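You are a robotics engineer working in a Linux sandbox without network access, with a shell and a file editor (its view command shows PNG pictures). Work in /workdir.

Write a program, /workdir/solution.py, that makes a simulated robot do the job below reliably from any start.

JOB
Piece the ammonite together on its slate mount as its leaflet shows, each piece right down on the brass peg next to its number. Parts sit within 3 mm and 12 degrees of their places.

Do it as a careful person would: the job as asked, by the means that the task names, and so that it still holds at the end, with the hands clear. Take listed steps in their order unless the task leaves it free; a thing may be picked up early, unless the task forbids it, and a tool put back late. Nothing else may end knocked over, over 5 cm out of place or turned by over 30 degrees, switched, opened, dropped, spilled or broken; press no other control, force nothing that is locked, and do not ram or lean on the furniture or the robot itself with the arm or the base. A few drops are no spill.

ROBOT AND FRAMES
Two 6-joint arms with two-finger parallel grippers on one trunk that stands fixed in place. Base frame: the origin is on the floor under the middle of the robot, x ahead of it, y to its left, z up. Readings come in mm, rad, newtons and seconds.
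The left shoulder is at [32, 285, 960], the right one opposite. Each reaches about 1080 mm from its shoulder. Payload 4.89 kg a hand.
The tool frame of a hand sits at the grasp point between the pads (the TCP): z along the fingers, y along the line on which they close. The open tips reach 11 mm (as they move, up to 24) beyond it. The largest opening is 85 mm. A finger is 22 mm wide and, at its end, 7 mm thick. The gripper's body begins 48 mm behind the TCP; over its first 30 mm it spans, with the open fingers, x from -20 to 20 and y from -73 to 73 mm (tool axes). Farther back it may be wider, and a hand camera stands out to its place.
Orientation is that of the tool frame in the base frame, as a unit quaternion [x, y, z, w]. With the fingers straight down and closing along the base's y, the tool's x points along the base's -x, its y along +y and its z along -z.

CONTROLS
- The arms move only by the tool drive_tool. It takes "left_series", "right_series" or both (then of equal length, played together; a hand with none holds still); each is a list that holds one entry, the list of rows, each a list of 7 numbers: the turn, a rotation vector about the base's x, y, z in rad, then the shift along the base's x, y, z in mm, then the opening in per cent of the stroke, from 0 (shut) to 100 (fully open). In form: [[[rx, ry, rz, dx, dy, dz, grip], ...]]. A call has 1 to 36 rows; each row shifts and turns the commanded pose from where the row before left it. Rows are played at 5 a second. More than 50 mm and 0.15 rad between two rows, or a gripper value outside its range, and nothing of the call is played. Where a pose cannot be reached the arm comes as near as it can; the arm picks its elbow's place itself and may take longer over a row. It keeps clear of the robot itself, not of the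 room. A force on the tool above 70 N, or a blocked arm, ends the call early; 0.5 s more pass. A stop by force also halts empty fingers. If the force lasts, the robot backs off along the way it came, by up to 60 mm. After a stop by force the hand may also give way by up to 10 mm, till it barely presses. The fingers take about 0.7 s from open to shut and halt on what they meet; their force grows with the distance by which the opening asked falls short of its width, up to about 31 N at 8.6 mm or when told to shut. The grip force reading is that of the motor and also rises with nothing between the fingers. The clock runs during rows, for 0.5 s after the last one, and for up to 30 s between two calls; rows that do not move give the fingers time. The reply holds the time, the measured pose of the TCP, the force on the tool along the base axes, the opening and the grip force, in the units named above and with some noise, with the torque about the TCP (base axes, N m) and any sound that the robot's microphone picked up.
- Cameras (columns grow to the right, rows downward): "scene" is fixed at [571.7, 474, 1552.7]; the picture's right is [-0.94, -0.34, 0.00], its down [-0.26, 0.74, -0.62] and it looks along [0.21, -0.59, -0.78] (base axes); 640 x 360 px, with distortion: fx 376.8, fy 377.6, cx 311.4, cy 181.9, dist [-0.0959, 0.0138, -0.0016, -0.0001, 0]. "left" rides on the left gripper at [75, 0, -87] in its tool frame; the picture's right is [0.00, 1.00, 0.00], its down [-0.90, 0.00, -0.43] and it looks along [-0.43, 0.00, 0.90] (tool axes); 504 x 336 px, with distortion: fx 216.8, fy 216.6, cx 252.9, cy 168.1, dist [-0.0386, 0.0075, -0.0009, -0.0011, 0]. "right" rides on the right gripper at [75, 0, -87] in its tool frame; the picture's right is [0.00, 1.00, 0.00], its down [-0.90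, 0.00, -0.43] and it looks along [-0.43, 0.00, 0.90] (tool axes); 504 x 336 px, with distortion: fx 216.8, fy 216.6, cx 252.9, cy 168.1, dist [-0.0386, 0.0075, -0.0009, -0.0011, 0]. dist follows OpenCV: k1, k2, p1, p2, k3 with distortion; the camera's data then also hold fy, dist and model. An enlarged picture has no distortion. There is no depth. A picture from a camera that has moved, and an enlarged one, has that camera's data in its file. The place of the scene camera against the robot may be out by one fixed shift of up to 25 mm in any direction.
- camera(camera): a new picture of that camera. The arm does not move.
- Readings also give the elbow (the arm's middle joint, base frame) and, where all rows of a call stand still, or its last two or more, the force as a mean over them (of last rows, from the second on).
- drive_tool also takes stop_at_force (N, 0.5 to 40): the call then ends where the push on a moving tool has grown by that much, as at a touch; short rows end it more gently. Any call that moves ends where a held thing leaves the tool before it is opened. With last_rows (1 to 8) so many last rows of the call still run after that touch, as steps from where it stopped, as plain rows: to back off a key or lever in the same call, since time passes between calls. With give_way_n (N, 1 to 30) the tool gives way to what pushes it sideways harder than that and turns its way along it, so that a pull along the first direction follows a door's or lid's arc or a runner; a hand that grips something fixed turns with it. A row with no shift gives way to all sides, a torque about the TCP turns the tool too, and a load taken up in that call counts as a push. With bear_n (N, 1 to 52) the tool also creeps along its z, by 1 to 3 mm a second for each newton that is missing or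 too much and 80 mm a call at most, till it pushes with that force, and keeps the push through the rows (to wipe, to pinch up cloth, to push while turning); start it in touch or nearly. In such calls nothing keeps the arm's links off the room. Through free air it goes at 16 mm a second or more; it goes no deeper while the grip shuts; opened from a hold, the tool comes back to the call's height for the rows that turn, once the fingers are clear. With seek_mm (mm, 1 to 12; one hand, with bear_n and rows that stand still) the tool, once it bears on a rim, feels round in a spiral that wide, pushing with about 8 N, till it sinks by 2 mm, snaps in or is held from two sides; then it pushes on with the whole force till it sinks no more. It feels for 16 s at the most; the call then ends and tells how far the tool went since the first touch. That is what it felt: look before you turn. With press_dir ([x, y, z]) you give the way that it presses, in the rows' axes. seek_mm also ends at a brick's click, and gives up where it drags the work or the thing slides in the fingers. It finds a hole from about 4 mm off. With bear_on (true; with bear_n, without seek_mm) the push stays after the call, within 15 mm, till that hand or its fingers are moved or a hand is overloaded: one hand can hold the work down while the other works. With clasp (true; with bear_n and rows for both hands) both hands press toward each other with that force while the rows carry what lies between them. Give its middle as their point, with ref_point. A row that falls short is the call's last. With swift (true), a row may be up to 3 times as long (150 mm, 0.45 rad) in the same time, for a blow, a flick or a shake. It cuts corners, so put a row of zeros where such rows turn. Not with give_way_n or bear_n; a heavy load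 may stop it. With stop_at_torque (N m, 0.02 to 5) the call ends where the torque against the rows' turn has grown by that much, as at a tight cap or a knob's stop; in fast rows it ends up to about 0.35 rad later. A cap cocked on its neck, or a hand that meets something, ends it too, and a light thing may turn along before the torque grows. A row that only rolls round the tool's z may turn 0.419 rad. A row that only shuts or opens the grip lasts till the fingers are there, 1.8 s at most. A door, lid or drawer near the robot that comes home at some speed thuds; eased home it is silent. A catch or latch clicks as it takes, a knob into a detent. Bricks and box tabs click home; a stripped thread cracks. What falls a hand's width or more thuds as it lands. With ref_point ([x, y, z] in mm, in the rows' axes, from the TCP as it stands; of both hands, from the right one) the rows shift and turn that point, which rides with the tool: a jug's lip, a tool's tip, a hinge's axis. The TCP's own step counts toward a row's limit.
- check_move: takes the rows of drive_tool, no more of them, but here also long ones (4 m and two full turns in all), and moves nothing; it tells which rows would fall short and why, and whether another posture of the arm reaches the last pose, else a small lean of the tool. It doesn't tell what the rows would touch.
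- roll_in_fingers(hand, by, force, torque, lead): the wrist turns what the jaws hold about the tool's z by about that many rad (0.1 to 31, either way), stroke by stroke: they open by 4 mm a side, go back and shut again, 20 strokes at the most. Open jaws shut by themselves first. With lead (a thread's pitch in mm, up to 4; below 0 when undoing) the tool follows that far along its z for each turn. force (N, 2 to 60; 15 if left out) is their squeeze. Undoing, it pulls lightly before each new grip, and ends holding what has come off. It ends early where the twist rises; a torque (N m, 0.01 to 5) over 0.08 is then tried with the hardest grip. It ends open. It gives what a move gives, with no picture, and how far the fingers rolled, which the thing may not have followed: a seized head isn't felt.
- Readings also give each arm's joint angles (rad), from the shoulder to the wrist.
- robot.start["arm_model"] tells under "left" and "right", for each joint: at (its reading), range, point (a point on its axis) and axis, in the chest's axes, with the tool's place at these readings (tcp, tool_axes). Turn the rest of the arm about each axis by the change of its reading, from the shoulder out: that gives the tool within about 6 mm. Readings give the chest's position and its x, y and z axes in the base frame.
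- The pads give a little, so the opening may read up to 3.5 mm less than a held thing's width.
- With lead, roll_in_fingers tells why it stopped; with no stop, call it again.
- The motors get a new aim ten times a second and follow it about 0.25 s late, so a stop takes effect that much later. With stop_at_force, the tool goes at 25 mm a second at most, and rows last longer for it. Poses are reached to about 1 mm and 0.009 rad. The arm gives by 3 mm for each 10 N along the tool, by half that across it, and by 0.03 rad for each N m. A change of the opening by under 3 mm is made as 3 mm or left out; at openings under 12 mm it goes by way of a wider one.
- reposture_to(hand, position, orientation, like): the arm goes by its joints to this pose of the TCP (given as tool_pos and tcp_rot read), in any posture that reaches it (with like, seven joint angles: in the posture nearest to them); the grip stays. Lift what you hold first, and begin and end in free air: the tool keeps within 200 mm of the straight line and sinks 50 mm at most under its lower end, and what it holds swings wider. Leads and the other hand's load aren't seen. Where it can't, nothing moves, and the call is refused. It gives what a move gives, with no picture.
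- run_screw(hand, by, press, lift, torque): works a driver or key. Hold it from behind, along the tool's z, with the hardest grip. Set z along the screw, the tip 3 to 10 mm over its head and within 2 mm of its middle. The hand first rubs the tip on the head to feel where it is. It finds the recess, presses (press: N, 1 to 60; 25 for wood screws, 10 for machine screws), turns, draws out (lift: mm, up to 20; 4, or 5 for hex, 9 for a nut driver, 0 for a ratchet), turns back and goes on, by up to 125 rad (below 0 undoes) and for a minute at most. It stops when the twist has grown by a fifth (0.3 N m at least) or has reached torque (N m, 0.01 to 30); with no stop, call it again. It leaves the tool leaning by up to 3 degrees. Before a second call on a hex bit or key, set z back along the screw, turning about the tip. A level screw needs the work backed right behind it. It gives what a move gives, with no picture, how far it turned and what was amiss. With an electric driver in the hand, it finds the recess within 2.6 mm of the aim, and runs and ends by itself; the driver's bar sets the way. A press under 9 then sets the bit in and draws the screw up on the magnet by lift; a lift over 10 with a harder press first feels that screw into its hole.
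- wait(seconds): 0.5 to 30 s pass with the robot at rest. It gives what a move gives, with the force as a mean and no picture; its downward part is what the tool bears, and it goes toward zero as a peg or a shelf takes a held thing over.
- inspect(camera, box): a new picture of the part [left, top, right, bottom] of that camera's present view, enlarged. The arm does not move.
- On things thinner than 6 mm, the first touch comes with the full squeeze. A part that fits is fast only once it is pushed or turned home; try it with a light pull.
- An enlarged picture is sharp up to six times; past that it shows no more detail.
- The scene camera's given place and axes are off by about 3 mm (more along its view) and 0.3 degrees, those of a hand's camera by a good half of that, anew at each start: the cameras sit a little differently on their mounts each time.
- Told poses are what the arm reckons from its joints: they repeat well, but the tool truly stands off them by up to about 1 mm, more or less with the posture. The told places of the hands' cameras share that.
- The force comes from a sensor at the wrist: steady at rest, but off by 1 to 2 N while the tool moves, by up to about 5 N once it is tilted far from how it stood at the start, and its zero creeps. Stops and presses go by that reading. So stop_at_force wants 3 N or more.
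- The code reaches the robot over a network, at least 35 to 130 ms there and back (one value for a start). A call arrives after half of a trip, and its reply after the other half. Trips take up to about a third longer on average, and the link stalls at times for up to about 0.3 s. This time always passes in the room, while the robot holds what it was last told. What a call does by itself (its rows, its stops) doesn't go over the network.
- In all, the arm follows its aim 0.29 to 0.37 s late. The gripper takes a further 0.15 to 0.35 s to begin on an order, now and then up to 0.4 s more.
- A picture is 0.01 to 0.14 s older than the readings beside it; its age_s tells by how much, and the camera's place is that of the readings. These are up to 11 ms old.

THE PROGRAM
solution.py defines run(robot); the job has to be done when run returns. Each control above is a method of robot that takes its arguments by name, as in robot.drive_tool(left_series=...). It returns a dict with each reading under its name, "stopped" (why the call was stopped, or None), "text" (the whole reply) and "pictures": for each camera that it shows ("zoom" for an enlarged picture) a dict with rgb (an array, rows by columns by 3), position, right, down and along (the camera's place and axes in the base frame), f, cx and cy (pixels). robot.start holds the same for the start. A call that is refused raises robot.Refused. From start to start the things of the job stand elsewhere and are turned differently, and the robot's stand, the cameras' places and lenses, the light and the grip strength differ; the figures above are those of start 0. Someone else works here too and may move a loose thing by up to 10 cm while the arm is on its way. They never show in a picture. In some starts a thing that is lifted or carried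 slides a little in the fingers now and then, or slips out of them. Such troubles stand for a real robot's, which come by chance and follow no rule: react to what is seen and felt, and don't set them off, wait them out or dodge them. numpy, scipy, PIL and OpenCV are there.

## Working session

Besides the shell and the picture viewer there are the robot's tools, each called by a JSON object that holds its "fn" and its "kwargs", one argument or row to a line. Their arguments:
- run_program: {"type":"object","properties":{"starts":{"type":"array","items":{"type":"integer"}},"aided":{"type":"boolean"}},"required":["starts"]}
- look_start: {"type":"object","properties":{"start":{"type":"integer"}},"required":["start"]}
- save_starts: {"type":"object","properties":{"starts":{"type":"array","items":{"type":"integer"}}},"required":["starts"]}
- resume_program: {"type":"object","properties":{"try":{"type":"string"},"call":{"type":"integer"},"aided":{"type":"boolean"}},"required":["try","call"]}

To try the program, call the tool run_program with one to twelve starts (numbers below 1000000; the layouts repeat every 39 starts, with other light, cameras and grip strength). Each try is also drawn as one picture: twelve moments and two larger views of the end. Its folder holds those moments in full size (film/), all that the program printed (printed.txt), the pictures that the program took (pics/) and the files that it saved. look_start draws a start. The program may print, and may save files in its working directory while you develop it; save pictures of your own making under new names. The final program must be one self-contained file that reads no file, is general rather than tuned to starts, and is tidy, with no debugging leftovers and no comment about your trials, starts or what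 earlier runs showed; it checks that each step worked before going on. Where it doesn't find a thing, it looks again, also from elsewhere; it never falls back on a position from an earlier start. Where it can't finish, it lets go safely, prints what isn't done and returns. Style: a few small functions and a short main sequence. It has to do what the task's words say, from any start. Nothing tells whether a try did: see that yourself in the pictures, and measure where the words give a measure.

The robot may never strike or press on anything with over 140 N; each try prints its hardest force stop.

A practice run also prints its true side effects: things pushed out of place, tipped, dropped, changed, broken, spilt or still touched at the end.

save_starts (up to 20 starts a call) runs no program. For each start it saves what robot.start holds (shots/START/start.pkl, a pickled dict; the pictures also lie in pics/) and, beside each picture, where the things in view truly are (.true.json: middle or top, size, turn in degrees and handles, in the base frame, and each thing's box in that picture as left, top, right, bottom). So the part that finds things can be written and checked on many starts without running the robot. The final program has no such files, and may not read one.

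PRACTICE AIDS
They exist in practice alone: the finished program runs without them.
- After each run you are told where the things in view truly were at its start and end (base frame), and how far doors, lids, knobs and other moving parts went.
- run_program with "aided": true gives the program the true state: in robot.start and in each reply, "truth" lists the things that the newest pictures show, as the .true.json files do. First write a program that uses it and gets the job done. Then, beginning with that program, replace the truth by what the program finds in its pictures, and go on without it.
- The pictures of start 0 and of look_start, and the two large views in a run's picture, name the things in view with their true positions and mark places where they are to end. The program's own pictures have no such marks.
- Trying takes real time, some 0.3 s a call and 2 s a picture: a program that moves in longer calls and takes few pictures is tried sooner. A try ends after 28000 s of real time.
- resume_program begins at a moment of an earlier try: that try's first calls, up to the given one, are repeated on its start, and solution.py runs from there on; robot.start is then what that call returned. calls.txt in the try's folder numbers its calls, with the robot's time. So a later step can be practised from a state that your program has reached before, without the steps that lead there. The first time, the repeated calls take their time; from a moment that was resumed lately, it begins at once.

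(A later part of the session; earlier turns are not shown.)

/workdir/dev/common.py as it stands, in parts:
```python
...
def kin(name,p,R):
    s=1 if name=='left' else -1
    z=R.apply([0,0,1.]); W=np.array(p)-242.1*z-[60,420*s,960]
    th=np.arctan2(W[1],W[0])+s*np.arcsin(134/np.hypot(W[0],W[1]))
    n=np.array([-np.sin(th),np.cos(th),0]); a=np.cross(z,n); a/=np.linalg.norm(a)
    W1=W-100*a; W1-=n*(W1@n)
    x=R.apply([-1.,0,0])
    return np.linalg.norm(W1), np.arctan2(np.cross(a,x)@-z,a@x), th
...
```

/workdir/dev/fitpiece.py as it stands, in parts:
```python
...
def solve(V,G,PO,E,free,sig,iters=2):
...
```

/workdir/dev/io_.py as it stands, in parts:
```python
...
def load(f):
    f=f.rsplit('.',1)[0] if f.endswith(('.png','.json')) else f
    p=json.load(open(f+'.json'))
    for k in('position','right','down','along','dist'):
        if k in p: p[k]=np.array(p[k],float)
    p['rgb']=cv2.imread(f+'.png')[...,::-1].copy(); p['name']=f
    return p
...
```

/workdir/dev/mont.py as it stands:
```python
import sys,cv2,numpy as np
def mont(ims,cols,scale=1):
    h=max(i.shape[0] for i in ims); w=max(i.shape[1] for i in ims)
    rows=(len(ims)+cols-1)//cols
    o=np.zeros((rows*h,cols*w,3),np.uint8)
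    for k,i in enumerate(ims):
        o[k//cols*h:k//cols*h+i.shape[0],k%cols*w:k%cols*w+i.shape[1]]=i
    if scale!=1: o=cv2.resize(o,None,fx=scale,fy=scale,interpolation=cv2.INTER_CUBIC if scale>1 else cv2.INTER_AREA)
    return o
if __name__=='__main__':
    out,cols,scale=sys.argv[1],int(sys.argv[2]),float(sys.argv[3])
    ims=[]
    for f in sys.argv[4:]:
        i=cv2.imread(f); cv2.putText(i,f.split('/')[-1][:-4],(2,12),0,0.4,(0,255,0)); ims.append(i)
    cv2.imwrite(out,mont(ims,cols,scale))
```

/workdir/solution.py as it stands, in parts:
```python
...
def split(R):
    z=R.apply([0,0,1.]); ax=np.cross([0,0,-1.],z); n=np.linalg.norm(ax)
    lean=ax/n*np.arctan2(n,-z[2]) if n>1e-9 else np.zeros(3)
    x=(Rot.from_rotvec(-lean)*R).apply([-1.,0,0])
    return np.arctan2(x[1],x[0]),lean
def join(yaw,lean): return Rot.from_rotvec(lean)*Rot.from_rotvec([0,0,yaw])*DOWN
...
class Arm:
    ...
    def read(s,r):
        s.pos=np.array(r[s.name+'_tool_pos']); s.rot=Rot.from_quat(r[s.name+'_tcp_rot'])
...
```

View /tmp/a.png

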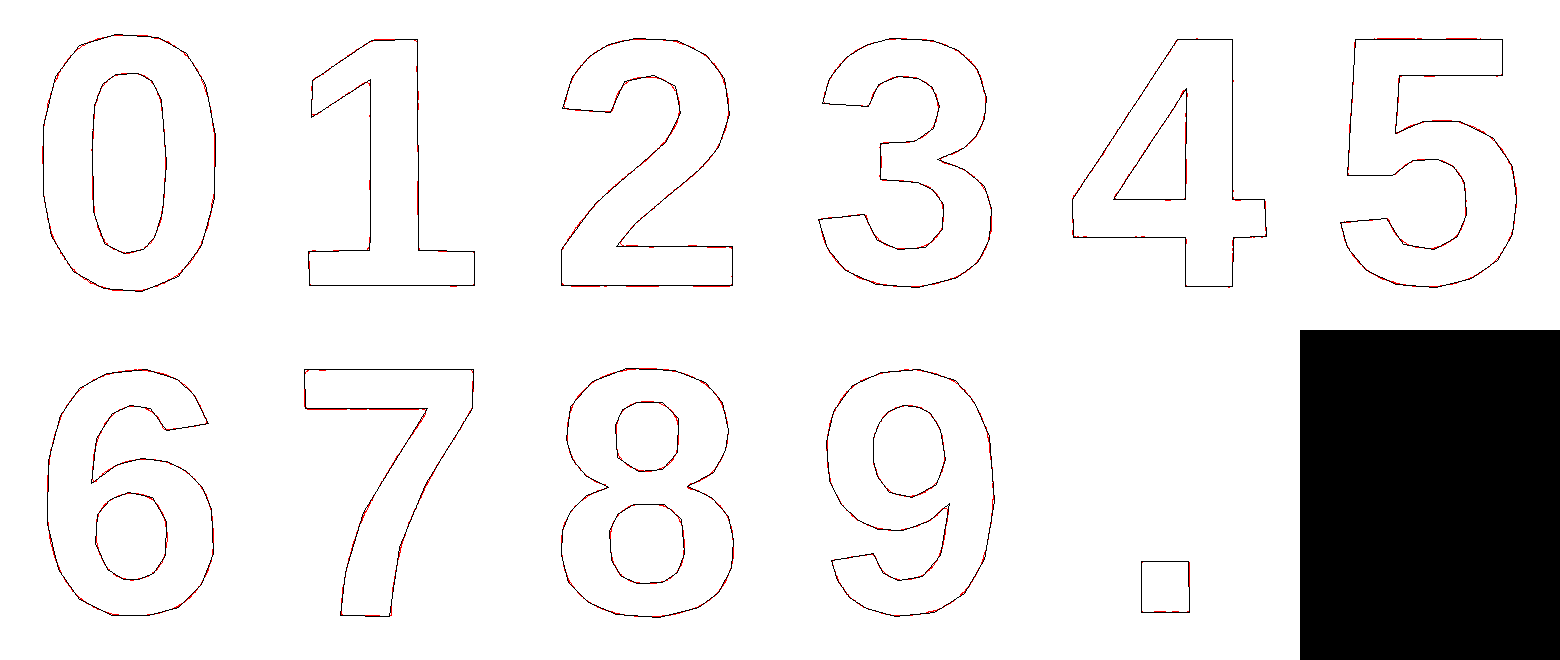

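View /tmp/b.png

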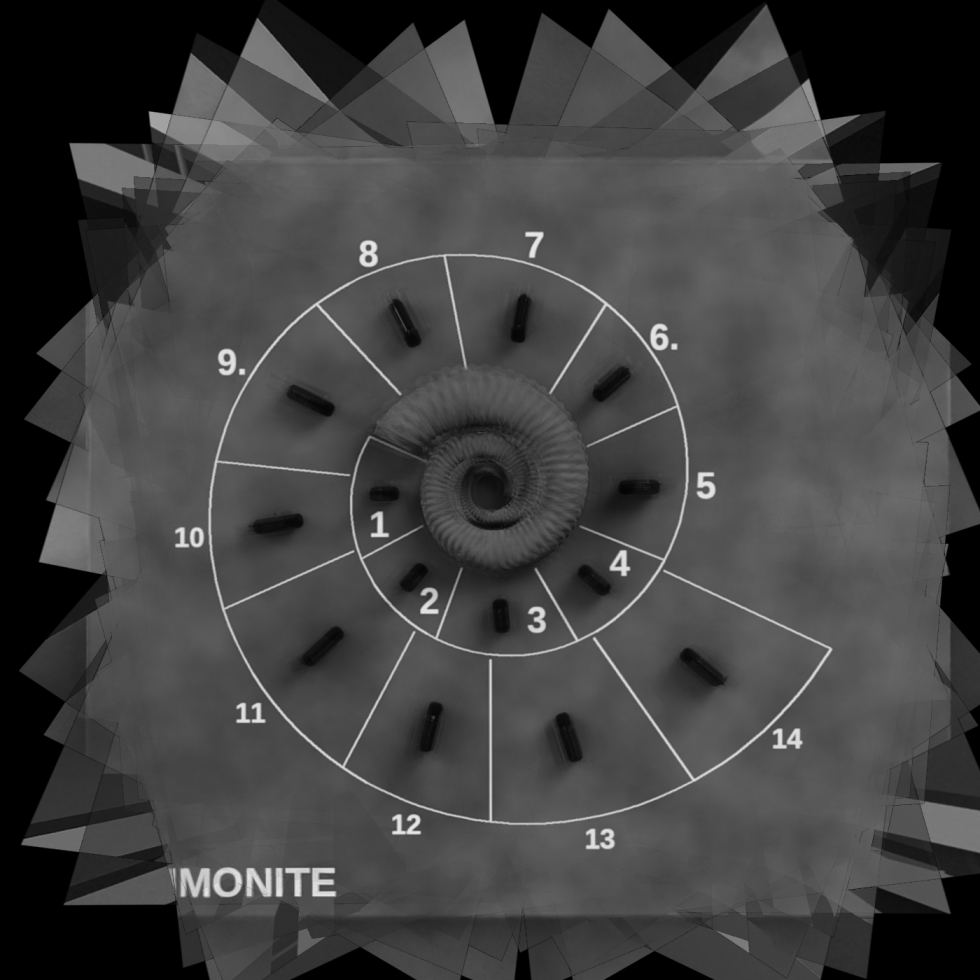

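```bash
mkdir -p /workdir/src; cd /workdir; cat > src/a_kit.py <<'EOF'
"""Piece the ammonite together on its slate mount.

Lengths are in mm and angles in rad. A pose is a 4 x 4 matrix. The mount's frame has its origin on the
slate under the middle of the spiral. A piece's frame has its origin in the middle of its underside,
where the slot for the peg is, with x pointing away from the middle of the spiral.
"""
from functools import lru_cache
from itertools import product

import cv2
import numpy as np
from numpy.linalg import inv, norm
from scipy.ndimage import gaussian_filter1d, map_coordinates
from scipy.optimize import least_squares
from scipy.spatial.transform import Rotation

# The kit: where the spiral is cut, and the numbers in the leaflet's order.
CUTS = np.radians([156, 208, 250, 300, 338, 384, 418, 461, 493, 534, 564, 602, 630, 665, 695])
NUMBERS = range(1, len(CUTS))
SLATE_CORNERS = np.array([[-117, -125, 0], [133, -125, 0], [133, 95, 0], [-117, 95, 0]], float)
SLATE_THICKNESS = 18
PEG_HEIGHT = 7

# Outlines of the printed figures as "right,down" corners; a label's radius is 200.
FIGURES = {
#GLYPHS
}


# ---------------------------------------------------------------- poses

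def pose(place=(0, 0, 0), turn=(0, 0, 0)):
    matrix = np.eye(4)
    matrix[:3, :3] = Rotation.from_rotvec(turn).as_matrix()
    matrix[:3, 3] = place
    return matrix


def spin(angle):
    return pose(turn=(0, 0, angle))


def raised(frame, height):
    return pose((0, 0, height)) @ frame


def carry(frame, points):
    return np.asarray(points, float) @ frame[:3, :3].T + frame[:3, 3]


def turn_of(frame):
    return Rotation.from_matrix(frame[:3, :3]).as_rotvec()


def heading(vector):
    return np.arctan2(vector[1], vector[0])


def wrap(angle):
    return (angle + np.pi) % (2 * np.pi) - np.pi


# ---------------------------------------------------------------- the kit's shape

def whorl(angle):
    """Outer radius of the shell; the inner one is half of it."""
    return 108 * 2 ** ((angle - CUTS[-1]) / (2 * np.pi))


def polar(radius, angle, height=0):
    return np.stack(np.broadcast_arrays(radius * np.cos(angle), radius * np.sin(angle), height), -1)


def shell(angle, across):
    """Point on the shell's back; across runs from -1 at the inner wall to 1 at the outer one."""
    radius = whorl(angle)
    dome = 0.36 + 0.64 * (1 - np.abs(across) ** 2.8) ** (1 / 2.8)
    return polar(0.75 * radius + across * (radius / 4 - 0.66), angle, (6.35 + 0.3116 * radius) * dome)


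def middle(number):
    return (CUTS[number - 1] + CUTS[number]) / 2


def height(number):
    return shell(middle(number), 0)[2]


@lru_cache(None)
def seat(number):
    """Pose of a piece on the mount."""
    return spin(middle(number)) @ pose((0.75 * whorl(middle(number)), 0, 0))


def label_radius(number):
    return min(0.161 * whorl(middle(number)), 9.05)


def on_label(number, spots):
    """Points of a piece under these (right, down) spots of its label."""
    radius, size = whorl(middle(number)), label_radius(number)
    angle = middle(number) + spots[..., 0] * size / (0.75 * radius)
    across = spots[..., 1] * size / (1 + 2.75 / radius) / (radius / 4 - 0.66)
    return carry(inv(seat(number)), shell(angle, across.clip(-1, 1)))


def numeral(number):
    """Outlines of a printed number, in label radii."""
    text = f"{number}." if number in (6, 9) else str(number)
    widths = np.array([100 if figure == "." else 200 for figure in text])
    centres = np.cumsum(widths) - widths / 2 - widths.sum() / 2
    scale = (0.714 if number > 9 else 1) / 200
    return [(np.array([corner.split(",") for corner in outline.split()], float) + [centre, 0]) * scale
            for figure, centre in zip(text, centres) for outline in FIGURES[figure].split("/")]


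def dashes(lines, spacing, closed=False):
    """Cut lines into short stretches, each given by its two ends."""
    found = []
    for line in lines:
        for start, end in zip(line, np.roll(line, -1, 0) if closed else line[1:]):
            count = max(1, round(norm(end - start) / spacing))
            found += [start + np.outer([i + 0.45, i + 0.55], end - start) / count for i in range(count)]
    return np.array(found)
EOF
cat > src/b_see.py <<'EOF'


# ---------------------------------------------------------------- pictures

class View:
    """A picture and the pose of its camera."""

    def __init__(self, picture, correction=np.eye(4)):
        axes = np.stack([picture[axis] for axis in ("right", "down", "along")], 1)
        self.told = pose(picture["position"], Rotation.from_matrix(axes).as_rotvec())
        self.camera = self.told @ correction
        self.rgb = picture["rgb"].astype(np.float32)
        self.focal = np.array([picture["f"], picture.get("fy", picture["f"])])
        self.centre = np.array([picture["cx"], picture["cy"]])
        self.lens = picture.get("dist", np.zeros(5))

    def project(self, points):
        seen = carry(inv(self.camera), points)
        x, y = (np.clip(seen[..., i] / np.maximum(seen[..., 2], 1e-3), -2, 2) for i in (0, 1))
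        k1, k2, p1, p2, k3 = self.lens
        r2 = x * x + y * y
        bulge = 1 + r2 * (k1 + r2 * (k2 + r2 * k3))
        bent = [x * bulge + 2 * p1 * x * y + p2 * (r2 + 2 * x * x),
                y * bulge + 2 * p2 * x * y + p1 * (r2 + 2 * y * y)]
        return np.stack(bent, -1) * self.focal + self.centre

    def scale(self, point):
        """Pixels per mm at a point."""
        return self.focal[0] / max(carry(inv(self.camera), point)[2], 1)

    def colours(self, pixels):
        """The colours on a grid of pixels, NaN outside the picture."""
        return cv2.remap(self.rgb, pixels.astype(np.float32), None, cv2.INTER_LINEAR,
                         borderValue=(np.nan,) * 3)

    def from_above(self, centre, reach, step):
        """Points and colours of a level square around centre; rows run along x, columns along y."""
        axis = np.arange(-reach, reach + step / 2, step)
        points = np.stack(np.broadcast_arrays(axis[:, None], axis, 0), -1) + centre
        return points, self.colours(self.project(points))


def ink_edge(colours, blur):
    """Strength of a step from dark to bright along each row."""
    return gaussian_filter1d(colours.min(2), blur, order=1) * blur * 2.5


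def any_edge(colours, blur):
    return norm(gaussian_filter1d(colours, blur, axis=1, order=1), axis=2) * blur * 2.5


def white_line(colours, blur):
    smooth, side = gaussian_filter1d(colours.min(2), blur), int(4 * blur)
    flanks = np.array([np.roll(smooth, side, 1), np.roll(smooth, -side, 1)])
    return np.where(smooth - flanks.max(0) > 10, smooth - flanks.mean(0), 0)


def locate(view, stretches, strength, width, span):
    """Search span mm to either side of each stretch: is it seen, at which pixel, and across what."""
    ends, scale = view.project(stretches), view.scale(stretches.mean((0, 1)))
    along = ends[:, 1] - ends[:, 0]
    across = along[:, ::-1] * [1, -1] / (norm(along, axis=1, keepdims=True) + 1e-9)
    blur = max(1.2, 2 * width * scale)
    rim, count = int(5 * blur), max(3, int(2 * span * scale))
    offsets = np.arange(-count - rim, count + rim + 1) / 2
    colours = view.colours(ends.mean(1)[:, None] + offsets[:, None] * across[:, None])
    score = np.nan_to_num(strength(colours, blur))[:, rim:-rim]
    peak = score[:, 1:-1].argmax(1) + 1
    before, top, after = (score[np.arange(len(score)), peak + i] for i in (-1, 0, 1))
    offset = offsets[peak + rim] + (before - after) / (4 * np.minimum(before - 2 * top + after, -1e-6))
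    seen = (top > 16) & (top >= np.maximum(before, after)) & np.isfinite(colours).all((1, 2))
    return seen, ends.mean(1) + offset[:, None] * across, across / scale


def track(views, marks, guess, slack, spans):
    """Fit a thing's pose to the pictures of its marks, within slack of the guess.

    Returns the pose and, for each set of marks, how many were found where the pose puts them.
    """
    shift = np.zeros(6)
    for span in spans:
        now = guess @ pose(shift[:3], shift[3:])
        hits = [(view, kind, stretches.mean(1), *locate(view, carry(now, stretches), strength, width, span))
                for view in views for kind, (stretches, strength, width) in enumerate(marks)]

        def misses(trial):
            frame = guess @ pose(trial[:3], trial[3:])
            return np.concatenate([((view.project(carry(frame, points)) - pixels) * across).sum(1)[seen]
                                   for view, _, points, seen, pixels, across in hits])

        for _ in range(4):
            miss = misses(shift)
            slopes = np.stack([(misses(shift + step) - miss) / 1e-5 for step in np.eye(6) * 1e-5], 1)
            weighted = slopes.T / (1 + (3 * miss / span) ** 2) ** 2 / 0.25 ** 2
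            stiffness = 1 / np.square(slack)
            shift -= np.linalg.solve(weighted @ slopes + np.diag(stiffness), weighted @ miss + stiffness * shift)
    kinds = np.concatenate([np.full(seen.sum(), kind) for _, kind, _, seen, _, _ in hits])
    found = np.bincount(kinds[np.abs(misses(shift)) < spans[-1] / 2], minlength=len(marks))
    return guess @ pose(shift[:3], shift[3:]), found


# ---------------------------------------------------------------- finding the mount

@lru_cache(None)
def printed_marks(covered):
    """Stretches of the white lines and numbers that this many pieces leave bare on the slate."""
    angles = np.arange(CUTS[covered] + 0.05, CUTS[-1], 0.03)
    lines = [polar(whorl(angles) - 0.5, angles)]
    lines += [polar(whorl(cut) * np.array([0.55, 0.96]), cut) for cut in CUTS[min(covered + 1, 14):]]
    figures = [np.c_[outline[::-1] * [1, -1] * (6.3 if number > 9 else 5.8), np.zeros(len(outline))]
               + polar(whorl(middle(number)) + 5.3, middle(number))
               for number in NUMBERS[4:] for outline in numeral(number)]
    return [(dashes(lines, 2), white_line, 0.25), (dashes(figures, 2, closed=True), ink_edge, 0.15)]


def spot_mount(view, centre, covered):
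    """Rough pose of the mount within 300 mm of centre, whose height is taken for that of the slate."""
    step, size = 1.5, 80
    points, colours = view.from_above(centre, 420, step)
    ridges = cv2.morphologyEx(np.nan_to_num(colours.min(2), nan=255), cv2.MORPH_TOPHAT, np.ones((5, 5)))
    ridges = cv2.GaussianBlur(np.minimum(ridges, 40), (0, 0), 1.2)
    marks = np.concatenate([stretches[:, 0] for stretches, _, _ in printed_marks(covered)])
    best = (-np.inf, None)
    for angle in np.radians(np.arange(0, 360, 2)):
        pattern = np.zeros((2 * size + 1, 2 * size + 1), np.float32)
        pattern[tuple(np.round(carry(spin(angle), marks)[:, :2] / step + size).astype(int).T)] = 1
        pattern = cv2.GaussianBlur(pattern, (0, 0), 1) - cv2.GaussianBlur(pattern, (0, 0), 3)
        _, score, _, (column, row) = cv2.minMaxLoc(cv2.matchTemplate(ridges, pattern, cv2.TM_CCORR))
        if score > best[0]:
            best = (score, pose(points[row + size, column + size], (0, 0, angle)))
    return best[1]


# ---------------------------------------------------------------- finding the pieces

@lru_cache(None)
def label_patterns(number):
    """The label's picture, 12 pixels to its radius, at every 10 degrees that the piece may be turned."""
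    drawing = np.zeros((125, 125), np.float32)
    cv2.fillPoly(drawing, [np.round(outline * 60 + 62).astype(np.int32) for outline in numeral(number)], -1)
    patterns = []
    for degrees in range(0, 360, 10):
        turned = cv2.warpAffine(drawing, cv2.getRotationMatrix2D((62, 62), degrees, 1), (125, 125))
        pattern = cv2.GaussianBlur(turned, (0, 0), 3.5)[2::5, 2::5]
        pattern = (pattern - pattern[LABEL_DISC > 0].mean()) * LABEL_DISC
        patterns.append(pattern / norm(pattern))
    return patterns


LABEL_DISC = (np.hypot(*np.mgrid[-12:13, -12:13]) < 11).astype(np.float32)


def spot_piece(view, number, near, reach):
    """How well a piece's label matches within reach of where it would lie for near, and the pose."""
    size = label_radius(number)
    points, colours = view.from_above(near + [0, 0, height(number)], reach + size, size / 12.5)
    grey = np.nan_to_num(colours.min(2))
    total, squares = (cv2.matchTemplate(image, LABEL_DISC, cv2.TM_CCORR) for image in (grey, grey ** 2))
    spread = np.sqrt(np.maximum(squares - total ** 2 / LABEL_DISC.sum(), 15 ** 2 * LABEL_DISC.sum()))
    scores = np.array([cv2.matchTemplate(grey, pattern, cv2.TM_CCORR) for pattern in label_patterns(number)]) / spread
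    turn, row, column = np.unravel_index(scores.argmax(), scores.shape)
    place = points[row + 12, column + 12] - [0, 0, height(number)]
    return scores.max(), pose(place, (0, 0, np.radians(10 * turn)))


@lru_cache(None)
def piece_marks(number, end=None):
    """Stretches of a piece's number and label and, if asked for, of the outline of one of its ends."""
    rim = polar(1, np.linspace(2 * np.pi, 0, 41))[:, :2]
    marks = [(on_label(number, dashes(numeral(number), 0.08, closed=True)), ink_edge, 0.12),
             (on_label(number, dashes([rim], 1)), ink_edge, 0.12)]
    if end is not None:
        arch = shell(CUTS[number - 1 + end], np.sin(np.linspace(-np.pi / 2, np.pi / 2, 15)))
        face = np.vstack([arch, arch[[-1, 0]] * [1, 1, 0]]) + polar(0.69 - 1.38 * end, CUTS[number - 1 + end] + np.pi / 2)
        marks.append((carry(inv(seat(number)), dashes([face], 1.5, closed=True)), any_edge, 0.15))
    return marks
EOF
cat > dev/build.sh <<'EOF'
cd /workdir
python - "$@" <<'PY'
import glob,sys
t=''.join(open(f).read() for f in sorted(glob.glob('src/[a-z]_*.py')))
t=t.replace('#GLYPHS\n',open('dev/glyphs.txt').read())
open('dev/sol.py','w').write(t)
open('solution.py','w').write(t+''.join(open(f).read() for f in sys.argv[1:]))
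PY
EOF
bash dev/build.sh; cat > dev/t1.py <<'EOF'
import sys; sys.path.insert(0,'dev')
import pickle,time
from sol import *
from mont import mont
np.set_printoptions(precision=2,suppress=True,linewidth=170)
V,G,PO,E,Q0=pickle.load(open('dev/piece3.pkl','rb'))
def corr(e): return pose(e[:3],e[3:]/200)
def err(a,b): d=inv(a)@b; return np.r_[d[:3,3],np.degrees(turn_of(d))]
def draw(v,marks,T):
    im=v.rgb.astype(np.uint8).copy()
    for s,_,_ in marks:
        for u in v.project(carry(T,s.mean(1))): cv2.circle(im,tuple(np.round(u*8).astype(int)),6,(255,0,0),-1,cv2.LINE_AA,3)
    return im
if __name__=='__main__':
  ims=[];A=[];B=[]
  for i,(v,e) in enumerate(zip(V,E)):
    k=v['k']; po=PO[v['ri'],k-1]; T=pose(po[:3],(0,0,po[3])); w=View(v['p'],corr(e))
    if i%4==0:
        t=time.time(); sc=[spot_piece(w,n,np.r_[po[:2]+3,740],18) for n in NUMBERS]; o=np.argsort([-s for s,_ in sc])
        print(k,o[:2]+1,np.array([sc[j][0] for j in o[:2]]),err(T,sc[k-1][1]),'%.2f'%(time.time()-t),end=' ')
        T1,f=track([w],piece_marks(k),sc[k-1][1],[5,5,.3,.003,.003,.3],(1.5,.8,.4)); print(err(T,T1),f,[len(m[0]) for m in piece_marks(k)])
    eye=carry(inv(T),w.camera[:3,3]); end=int(eye[1]>0)
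    T1,f=track([w],piece_marks(k),T,[5,5,5,.3,.3,.3],(.8,.4,.4)); T2,f=track([w],piece_marks(k,end),T,[5,5,5,.3,.3,.3],(.8,.4,.4))
    tilt=np.degrees(np.arctan2(abs(eye[1]),eye[2]))
    if tilt>22: A.append(err(T,T1)); B.append(err(T,T2)); ims.append(draw(w,piece_marks(k,end),T)[:,60:444])
  print(len(A),np.std(A,0),np.std(B,0),np.mean(A,0),np.mean(B,0))
  cv2.imwrite('/tmp/a.png',mont(ims[::3][:12],4)[...,::-1])
EOF
python dev/t1.py
```

```text
2 [2 1] [0.79 0.58] [-0.57 -0.62  0.18  0.    0.   -7.7 ] 0.11 [-0.21 -0.24  0.19  0.01  0.01  0.13] [72 40] [72, 40]
2 [2 1] [0.77 0.66] [-0.62  0.51  0.18  0.    0.    2.3 ] 0.03 [-0.19  0.33  0.17 -0.    0.   -0.01] [72 40] [72, 40]
4 [4 1] [0.84 0.62] [-0.22 -0.11 -0.01  0.    0.    2.17] 0.04 [-0.04 -0.01  0.03 -0.   -0.   -0.06] [68 40] [68, 40]
5 [5 8] [0.7  0.59] [-0.76  0.48  0.11  0.    0.   -2.22] 0.03 [-0.48  0.07  0.12 -0.01  0.   -0.07] [77 40] [77, 40]
8 [8 5] [0.86 0.71] [-0.31 -0.5   0.26  0.    0.    3.12] 0.03 [-0.12 -0.36  0.29  0.02 -0.01  0.27] [82 40] [82, 40]
8 [8 5] [0.86 0.74] [ 0.22 -0.01  0.26  0.    0.    3.12] 0.04 [-0.03  0.05  0.32 -0.01 -0.   -0.05] [82 40] [82, 40]
10 [10  1] [0.75 0.66] [ -0.13  -0.18   0.04   0.     0.   -11.49] 0.03 [-0.19 -0.11  0.05 -0.01 -0.01  0.25] [97 40] [97, 40]
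12 [ 2 12] [0.84 0.81] [ 0.22 -0.    0.17  0.    0.   -5.13] 0.04 [ 0.06 -0.01  0.18 -0.    0.    0.22] [93 40] [93, 40]
14 [14 13] [0.8  0.69] [0.53 0.26 0.21 0.   0.   0.18] 0.03 [ 0.32 -0.16  0.2  -0.    0.01  0.45] [92 40] [92, 40]
14 [14  1] [0.76 0.71] [-0.18  0.13  0.21  0.    0.   -9.82] 0.04 [-0.31 -0.2   0.21 -0.01 -0.01  0.14] [92 40] [92, 40]
1 [1 6] [0.81 0.54] [ 0.05  0.33 -0.06  0.    0.   -4.46] 0.04 [ 0.01  0.08 -0.   -0.01  0.02  0.05] [59 40] [59, 40]
3 [3 2] [0.72 0.71] [-0.82 -0.05  0.02  0.    0.   -3.82] 0.04 [-0.18  0.11  0.01 -0.01  0.02  0.03] [74 29] [75, 40]
3 [3 2] [0.87 0.69] [ 0.37  0.3   0.02  0.    0.   -3.82] 0.04 [ 0.16  0.15  0.04 -0.01  0.01  0.29] [75 19] [75, 40]
6 [6 9] [0.87 0.68] [0.05 0.22 0.07 0.   0.   0.95] 0.04 [ 0.02  0.05  0.07  0.   -0.   -0.  ] [87 36] [87, 40]
7 [7 1] [0.9  0.73] [-0.47 -0.35  0.14  0.    0.    1.27] 0.04 [-0.26 -0.24  0.17  0.   -0.01  0.2 ] [55 40] [55, 40]
7 [7 1] [0.88 0.73] [ 0.2  -0.09  0.14  0.    0.    1.27] 0.04 [-0.11  0.08  0.2  -0.01 -0.   -0.02] [55 40] [55, 40]
9 [9 5] [0.85 0.79] [-0.78  0.45  0.02  0.    0.   -0.2 ] 0.04 [-0.3   0.07  0.03 -0.01  0.   -0.05] [85 29] [85, 40]
11 [ 1 11] [0.81 0.76] [-0.33  0.48  0.07  0.    0.   -1.07] 0.04 [-0.35  0.27  0.16 -0.02 -0.02  0.14] [86 40] [86, 40]
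11 [ 1 11] [0.87 0.8 ] [-0.33  0.48  0.07  0.    0.   -1.07] 0.04 [-0.01  0.13  0.15 -0.01  0.01  0.1 ] [86 40] [86, 40]
13 [13  1] [0.79 0.79] [ 0.22  0.03  0.22  0.    0.   -8.35] 0.04 [-0.07  0.03  0.33 -0.01 -0.01  0.13] [94 40] [94, 40]
2 [2 1] [0.8  0.67] [ 0.24  0.72  0.34  0.    0.   -3.16] 0.04 [ 0.16  0.56  0.35 -0.01  0.    0.26] [72 40] [72, 40]
4 [4 2] [0.83 0.64] [ 0.37 -0.38  0.41  0.    0.    3.27] 0.04 [ 0.1  -0.46  0.37 -0.01 -0.   -0.01] [68 40] [68, 40]
5 [5 8] [0.74 0.63] [ 0.68 -0.42  0.33  0.    0.    3.56] 0.05 [ 0.57 -0.12  0.33  0.   -0.02 -0.07] [77 40] [77, 40]
5 [5 8] [0.81 0.69] [-0.89 -0.05  0.33  0.    0.    3.56] 0.04 [-0.5  -0.31  0.37  0.   -0.01  0.36] [77 40] [77, 40]
8 [8 5] [0.87 0.73] [-0.13 -0.18  0.51  0.    0.    0.05] 0.04 [-0.26  0.01  0.48 -0.    0.01  0.02] [82 40] [82, 40]
10 [10  1] [0.78 0.7 ] [ 0.18 -0.56  0.37  0.    0.   -7.74] 0.03 [ 0.41 -0.37  0.3  -0.02 -0.    0.18] [97 40] [97, 40]
12 [12  1] [0.81 0.78] [-0.7  -0.39  0.38  0.    0.   -6.08] 0.04 [-0.38 -0.31  0.37 -0.01 -0.01  0.25] [93 40] [93, 40]
12 [ 2 12] [0.82 0.82] [-0.3   1.    0.38  0.    0.   -6.08] 0.03 [-0.05  0.64  0.39 -0.   -0.    0.3 ] [93 40] [93, 40]
14 [14  1] [0.85 0.72] [ 0.21  0.08  0.37  0.    0.   -3.4 ] 0.04 [ 0.03 -0.03  0.36  0.    0.    0.33] [92 40] [92, 40]
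1 [1 6] [0.71 0.52] [ 0.32 -0.17  0.03  0.    0.    1.93] 0.04 [ 0.26 -0.03  0.08  0.01  0.02 -0.07] [59 40] [59, 40]
1 [1 6] [0.85 0.56] [-0.35  0.11  0.03  0.    0.    1.93] 0.04 [-0.05  0.06  0.07  0.    0.    0.08] [59 40] [59, 40]
3 [3 2] [0.85 0.72] [-0.02  0.62  0.02  0.    0.   -2.97] 0.04 [-0.03  0.19  0.02 -0.01  0.01  0.19] [75 32] [75, 40]
6 [6 5] [0.82 0.75] [ 0.07 -0.21  0.04  0.    0.   -6.88] 0.04 [-0.04 -0.03 -0.03 -0.02  0.01  0.04] [87 40] [87, 40]
7 [7 1] [0.91 0.72] [-0.56 -0.17  0.16  0.    0.    1.49] 0.04 [-0.33 -0.21  0.17  0.    0.01  0.23] [55 40] [55, 40]
9 [9 5] [0.84 0.81] [-0.43 -0.68  0.17  0.    0.    2.74] 0.04 [-0.12 -0.24  0.07 -0.04  0.02  0.29] [85 36] [85, 40]
9 [9 5] [0.85 0.77] [-0.75  0.74  0.17  0.    0.    2.74] 0.04 [-0.2   0.31  0.12  0.01  0.    0.25] [85 39] [85, 40]
11 [11  1] [0.88 0.84] [-0.19  0.11  0.25  0.    0.   -5.39] 0.03 [-0.11  0.22  0.33 -0.02 -0.    0.05] [86 40] [86, 40]
13 [13  1] [0.78 0.78] [ 0.11  0.19  0.15  0.    0.   -5.57] 0.04 [ 0.38 -0.15  0.21  0.    0.02  0.25] [94 40] [94, 40]
75 [0.34 0.4  0.3  0.18 0.19 0.26] [0.28 0.3  0.29 0.42 0.24 0.38] [-0.04 -0.01  0.19 -0.06  0.06  0.09] [-0.01 -0.06 -0.04 -0.07  0.11  0.04]
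```

View /tmp/a.png

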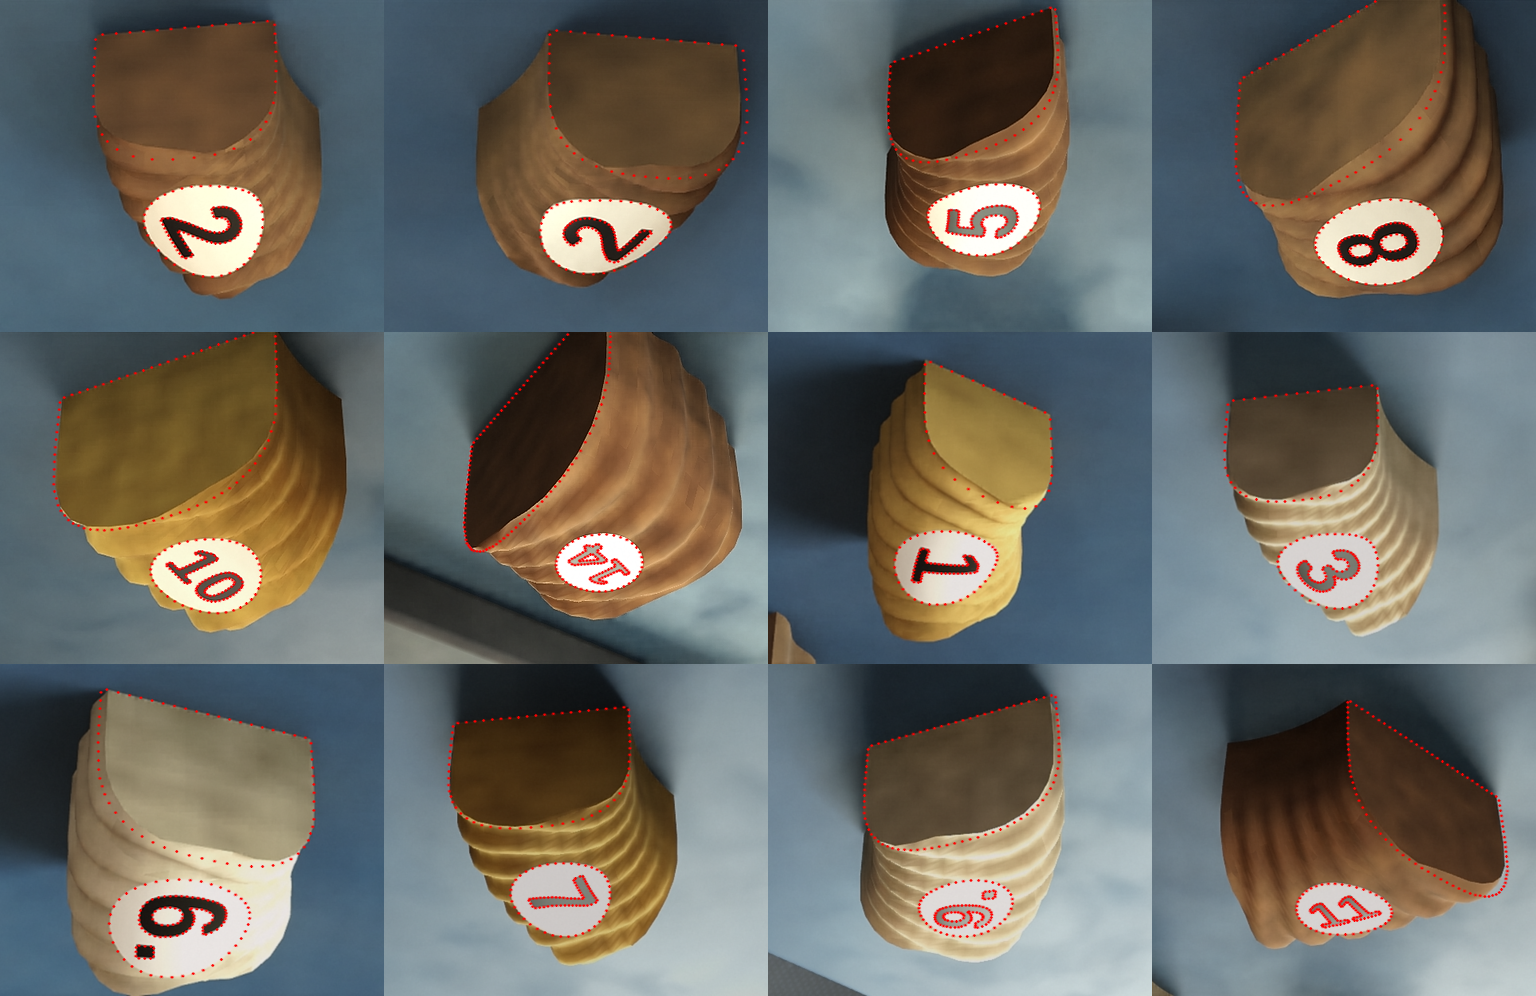

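```bash
cd /workdir; python - <<'EOF'
import re
t=open('src/b_see.py').read()
i=t.index('@lru_cache(None)\ndef piece_marks')
t=t[:i]+'''@lru_cache(None)
def piece_marks(number, end=None):
    """Stretches of a piece's number and label and, if asked for, of the foot of one of its two ends."""
    rim = polar(1, np.linspace(2 * np.pi, 0, 41))[:, :2]
    marks = [(on_label(number, dashes(numeral(number), 0.08, closed=True)), ink_edge, 0.12),
             (on_label(number, dashes([rim], 1)), ink_edge, 0.12)]
    if end is not None:
        cut = CUTS[number - 1 + end]
        foot = polar(whorl(cut) * np.array([0.56, 0.92]), cut) + polar(0.69 - 1.38 * end, cut + np.pi / 2)
        marks.append((carry(inv(seat(number)), dashes([foot], 1)), any_edge, 0.15))
    return marks


def fit_label(view, number, guess, slack):
    """The pose of a piece, and the length of its label's outlines that is seen: 0 if it is not this one."""
    marks = piece_marks(number)
    piece, (ink, rim) = track([view], marks, guess, slack, (1.5, 1, 0.6, 0.5))
    if ink < 0.75 * len(marks[0][0]) or rim < 0.25 * len(marks[1][0]):
        return piece, 0
    return piece, (ink + 2 * rim) * label_radius(number)


def read_labels(view, near, reach, slack):
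    """Poses, by number, of the pieces that lie within reach of near."""
    fits = []
    for number in NUMBERS:
        score, guess = spot_piece(view, number, near, reach)
        if score > 0.55:
            fits.append((*fit_label(view, number, guess, slack), number))
    pieces, taken = {}, []
    for piece, length, number in sorted(fits, key=lambda fit: -fit[1]):
        pixel = view.project(carry(piece, [0, 0, height(number)]))
        if length and all(norm(pixel - other) > 12 * view.scale(near) for other in taken):
            pieces[number] = piece
            taken.append(pixel)
    return pieces


def warm_spots(view, centre):
    """Places on the table around centre where something of a piece's colour and size lies."""
    step = 2
    points, colours = view.from_above(centre + [0, 0, 22], 440, step)
    colours = cv2.GaussianBlur(np.nan_to_num(colours), (0, 0), 0.7)
    warm = (colours[..., 0] > colours[..., 2] + 4) & (colours[..., 0] > 25)
    warm = cv2.morphologyEx(warm.astype(np.uint8), cv2.MORPH_CLOSE, np.ones((3, 3)))
    count, blobs, stats, _ = cv2.connectedComponentsWithStats(cv2.morphologyEx(warm, cv2.MORPH_OPEN, np.ones((4, 4))))
    spots = []
    for blob in range(1, count):
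        left = points[blobs == blob] if 150 < stats[blob, cv2.CC_STAT_AREA] * step ** 2 < 12000 else []
        while len(left) * step ** 2 > 150:
            spots.append(left[norm(left - left[0], axis=1) < 70].mean(0) - [0, 0, 22])
            left = left[norm(left[:, :2] - spots[-1][:2], axis=1) > 42]
    return spots
'''
open('src/b_see.py','w').write(t)
EOF
cat > src/c_arm.py <<'EOF'


# ---------------------------------------------------------------- the arms

DOWN = pose(turn=(0, np.pi, 0))
CAMERA_DOWN = pose(turn=polar(np.pi, np.pi / 4))
STROKE = 85
FULL_STRETCH = 808
FULL_ROLL = np.radians(168)


class Setback(Exception):
    """A step did not work."""


def lean_of(frame, axis=1):
    """The turn that tilts a frame's z away from straight up (axis 1) or straight down (axis -1)."""
    hinge = np.cross([0, 0, axis], frame[:3, 2])
    return hinge / max(norm(hinge), 1e-9) * np.arctan2(norm(hinge), axis * frame[2, 2])


class Arm:
    """One arm with its hand and its camera."""

    def __init__(self, robot, side):
        self.robot, self.side = robot, side
        self.sign = 1 if side == "left" else -1
        self.root = np.add(robot.start["chest position"], robot.start["arm_model"][side]["point"][0])
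        self.opening = STROKE
        self.read(robot.start)
        self.finder = View(robot.start["pictures"][side])
        self.mounting = inv(self.tool) @ self.finder.told
        self.correction = np.eye(4)

    def read(self, reply):
        turn = Rotation.from_quat(reply[f"{self.side}_tcp_rot"]).as_rotvec()
        self.tool = pose(reply[f"{self.side}_tool_pos"], turn)
        self.width = reply[f"{self.side}_grip_width"]
        self.reply = reply

    def posture(self, tool):
        """How far the arm stretches for a pose, how far its wrist rolls, and the hand's unwrapped yaw."""
        wrist = tool[:3, 3] - 242 * tool[:3, 2] - self.root
        swing = heading(wrist) + self.sign * np.arcsin(134 / max(np.hypot(*wrist[:2]), 134))
        sideways = polar(1, swing + np.pi / 2)
        link = np.cross(tool[:3, 2], sideways)
        link /= norm(link)
        roll = np.arctan2(np.cross(link, tool[:3, 0]) @ tool[:3, 2], -link @ tool[:3, 0])
        yaw = heading(-(pose(turn=-lean_of(tool, -1)) @ tool)[:3, 0])
        stretch = norm(wrist - 100 * link - sideways * (wrist @ sideways))
        return stretch, roll, swing + roll + wrap(yaw - swing - roll)

    def reaches(self, tool):
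        stretch, roll, _ = self.posture(tool)
        return stretch < FULL_STRETCH and abs(roll) < FULL_ROLL

    def path(self, goal, step):
        """Poses on the straight way to goal; the wrist takes the way round that its joint allows."""
        ends = np.array([[*tool[:3, 3], *lean_of(tool, -1), self.posture(tool)[2]] for tool in (self.tool, goal)])
        way = ends[1] - ends[0]
        count = int(max(norm(way[:3]) / step, (norm(way[3:6]) + abs(way[6])) / 0.14)) + 1
        return [pose(stop[:3], stop[3:6]) @ spin(stop[6]) @ DOWN for stop in np.linspace(*ends, count + 1)]

    def drive(self, rows, **options):
        """Play rows of turn and shift; False if the robot stopped them."""
        rows = [[*map(float, row), 100 * self.opening / STROKE] for row in rows]
        for first in range(0, len(rows), 36):
            self.read(self.robot.drive_tool(**{f"{self.side}_series": [rows[first:first + 36]]}, **options))
            if self.reply["stopped"]:
                return False
        return True

    def slide(self, goal, step=40, **options):
        path = self.path(goal, step)
        return self.drive([[*turn_of(b @ inv(a)), *(b - a)[:3, 3]] for a, b in zip(path, path[1:])], **options)

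    def go(self, goal, step=40, **options):
        if not self.slide(goal, step, **options) or norm((goal - self.tool)[:3, 3]) > 5:
            raise Setback(f"the {self.side} hand did not get where it was sent: {self.reply['stopped']}")

    def grip(self, opening):
        self.opening = float(np.clip(opening, 0, STROKE))
        self.drive(np.zeros((3, 6)))

    def gaze(self, target, yaw, tilt, distance):
        """Pose from which the camera looks at target, tilted towards yaw, or the nearest one in reach."""
        camera = pose(target) @ spin(yaw) @ pose(turn=(0, -tilt, 0)) @ CAMERA_DOWN @ pose((0, 0, -distance))
        tool = camera @ inv(self.mounting)
        while self.posture(tool)[0] > FULL_STRETCH - 15:
            tool = pose(polar(-5, heading(tool[:3, 3] - self.root))) @ tool
        return tool

    def look(self):
        return View(self.robot.camera(camera=self.side)["pictures"][self.side], self.correction)

    def zoom(self, point, reach):
        """Enlarged picture of what lies within reach of a point, or None if that is out of view."""
        self.finder.camera = self.tool @ self.mounting @ self.correction
        pixel, size = self.finder.project(point), np.array(self.finder.rgb.shape[1::-1])
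        if (pixel < 10).any() or (pixel > size - 10).any():
            return None
        half = size * np.clip(reach * self.finder.scale(point) / size[1], 1 / 12, 1 / 2)
        pixel = np.clip(pixel, half, size - half)
        box = [int(edge) for edge in (*(pixel - half), *(pixel + half))]
        return View(self.robot.inspect(camera=self.side, box=box)["pictures"]["zoom"], self.correction)

    def park(self):
        self.go(raised(self.tool, max(0, min(60, self.root[2] - self.tool[2, 3]))))
        self.go(pose(self.root + [430, 0, 60]) @ DOWN)
EOF
cat > dev/x_survey.py <<'EOF'

def run(robot):
    import pickle
    LOG=[]
    arms=[Arm(robot,s) for s in('left','right')]
    m=[t for t in robot.start['truth'] if t['name']=='slate mount'][0]
    M=pose([*m['centre'][:2],758],(0,0,np.radians(m['yaw'])))@pose((-8,15,0))
    for arm in arms: arm.park()
    for arm in arms:
        def keep(tag,r): LOG.append((arm.side,tag,arm.tool,[*r['pictures'].values()][0])); return r
        for x,y,tilt in ((760,20,20),(760,290,20),(980,270,30),(980,40,30)):
            arm.go(arm.gaze([x,y*arm.sign,740],0,np.radians(tilt),330)); r=keep('survey',robot.camera(camera=arm.side))
        print(r.keys())
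        az=heading(M[:3,3]-arm.root)
        for yaw,tilt in ((-80,40),(-40,10),(0,45),(40,10),(80,40)):
            g=arm.gaze(carry(M,[0,-15,0]),az+np.radians(yaw),np.radians(tilt),210); arm.go(g); print(arm.side,g[:3,3].round(),arm.posture(g),arm.reply['clock'])
            keep('cal',robot.camera(camera=arm.side))
            keep('calz',robot.inspect(camera=arm.side,box=[100,50,404,252]))
        arm.park()
    pickle.dump(LOG,open('log.pkl','wb'))
EOF
bash dev/build.sh dev/x_survey.py; python dev/t1.py | tail -1;  python - <<'EOF'
import sys; sys.path.insert(0,'/workdir/dev')
from sol import *
import common,pickle
class R: start=pickle.load(open('/workdir/shots/3/start.pkl','rb'))
for s in('left','right'):
    a=Arm(R,s); print(a.mounting.round(3),a.posture(a.tool),R.start[s+'_joint angles'])
    for y in (-2,1,2.5):
        T=pose((800,0,800),(.2,-.3,0))@spin(y)@DOWN; print(a.posture(T),common.kin(s,T[:3,3],Rotation.from_matrix(T[:3,:3])))
    print(a.gaze([800,0,740],0,.44,300).round(2))
EOF
```

```text
75 [0.34 0.4  0.3  0.18 0.19 0.26] [0.26 0.27 0.29 0.29 0.2  0.2 ] [-0.04 -0.01  0.19 -0.06  0.06  0.09] [ 0.04 -0.03 -0.04 -0.07  0.02  0.02]
[[ -0.     -0.903  -0.43   74.4  ]
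 [  1.     -0.     -0.     -0.8  ]
 [  0.     -0.43    0.903 -86.5  ]
 [  0.      0.      0.      1.   ]] (np.float64(537.3966953623142), np.float64(0.22153760349947452), np.float64(1.3877787807814457e-16)) [0.222, 0.072, 0.0, 1.709, 1.78, 1.571, 0.222]
(np.float64(708.3027011442192), np.float64(-1.5847827634309148), np.float64(-2.0000000000000004)) (np.float64(708.3722420525655), np.float64(-1.5847990690897544), np.float64(-0.44489119891279594))
(np.float64(708.3027011442191), np.float64(1.4152172365690854), np.float64(0.9999999999999998)) (np.float64(708.3722420525655), np.float64(1.4152009309102451), np.float64(-0.44489119891279594))
(np.float64(708.3027011442193), np.float64(2.9152172365690854), np.float64(2.5)) (np.float64(708.3722420525655), np.float64(2.9152009309102453), np.float64(-0.44489119891279594))
[[-1.0000e+00 -0.0000e+00 -0.0000e+00  7.4618e+02]
 [-0.0000e+00  1.0000e+00  0.0000e+00  8.2000e-01]
 [ 0.0000e+00  0.0000e+00 -1.0000e+00  9.2455e+02]
 [ 0.0000e+00  0.0000e+00  0.0000e+00  1.0000e+00]]
[[-1.00e-03 -9.03e-01 -4.30e-01  7.46e+01]
 [ 1.00e+00 -1.00e-03 -1.00e-03 -2.00e-01]
 [ 0.00e+00 -4.30e-01  9.03e-01 -8.80e+01]
 [ 0.00e+00  0.00e+00  0.00e+00  1.00e+00]] (np.float64(576.2534149078018), np.float64(-0.004332654238453131), np.float64(6.158268339717665e-17)) [0.005, 0.305, 0.0, 1.576, 1.881, 1.571, 0.005]
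(np.float64(660.6896821246359), np.float64(-2.3481742763352043), np.float64(-2.0)) (np.float64(660.7421772060377), np.float64(-2.348122293408153), np.float64(0.3323260656072449))
(np.float64(660.6896821246357), np.float64(0.6518257236647955), np.float64(1.0)) (np.float64(660.7421772060377), np.float64(0.6518777065918467), np.float64(0.3323260656072448))
(np.float64(660.6896821246359), np.float64(2.1518257236647957), np.float64(2.5)) (np.float64(660.7421772060377), np.float64(2.151877706591847), np.float64(0.3323260656072448))
[[-1.0000e+00 -0.0000e+00 -0.0000e+00  7.4640e+02]
 [-0.0000e+00  1.0000e+00  0.0000e+00  2.8000e-01]
 [ 0.0000e+00  0.0000e+00 -1.0000e+00  9.2308e+02]
 [ 0.0000e+00  0.0000e+00  0.0000e+00  1.0000e+00]]
```

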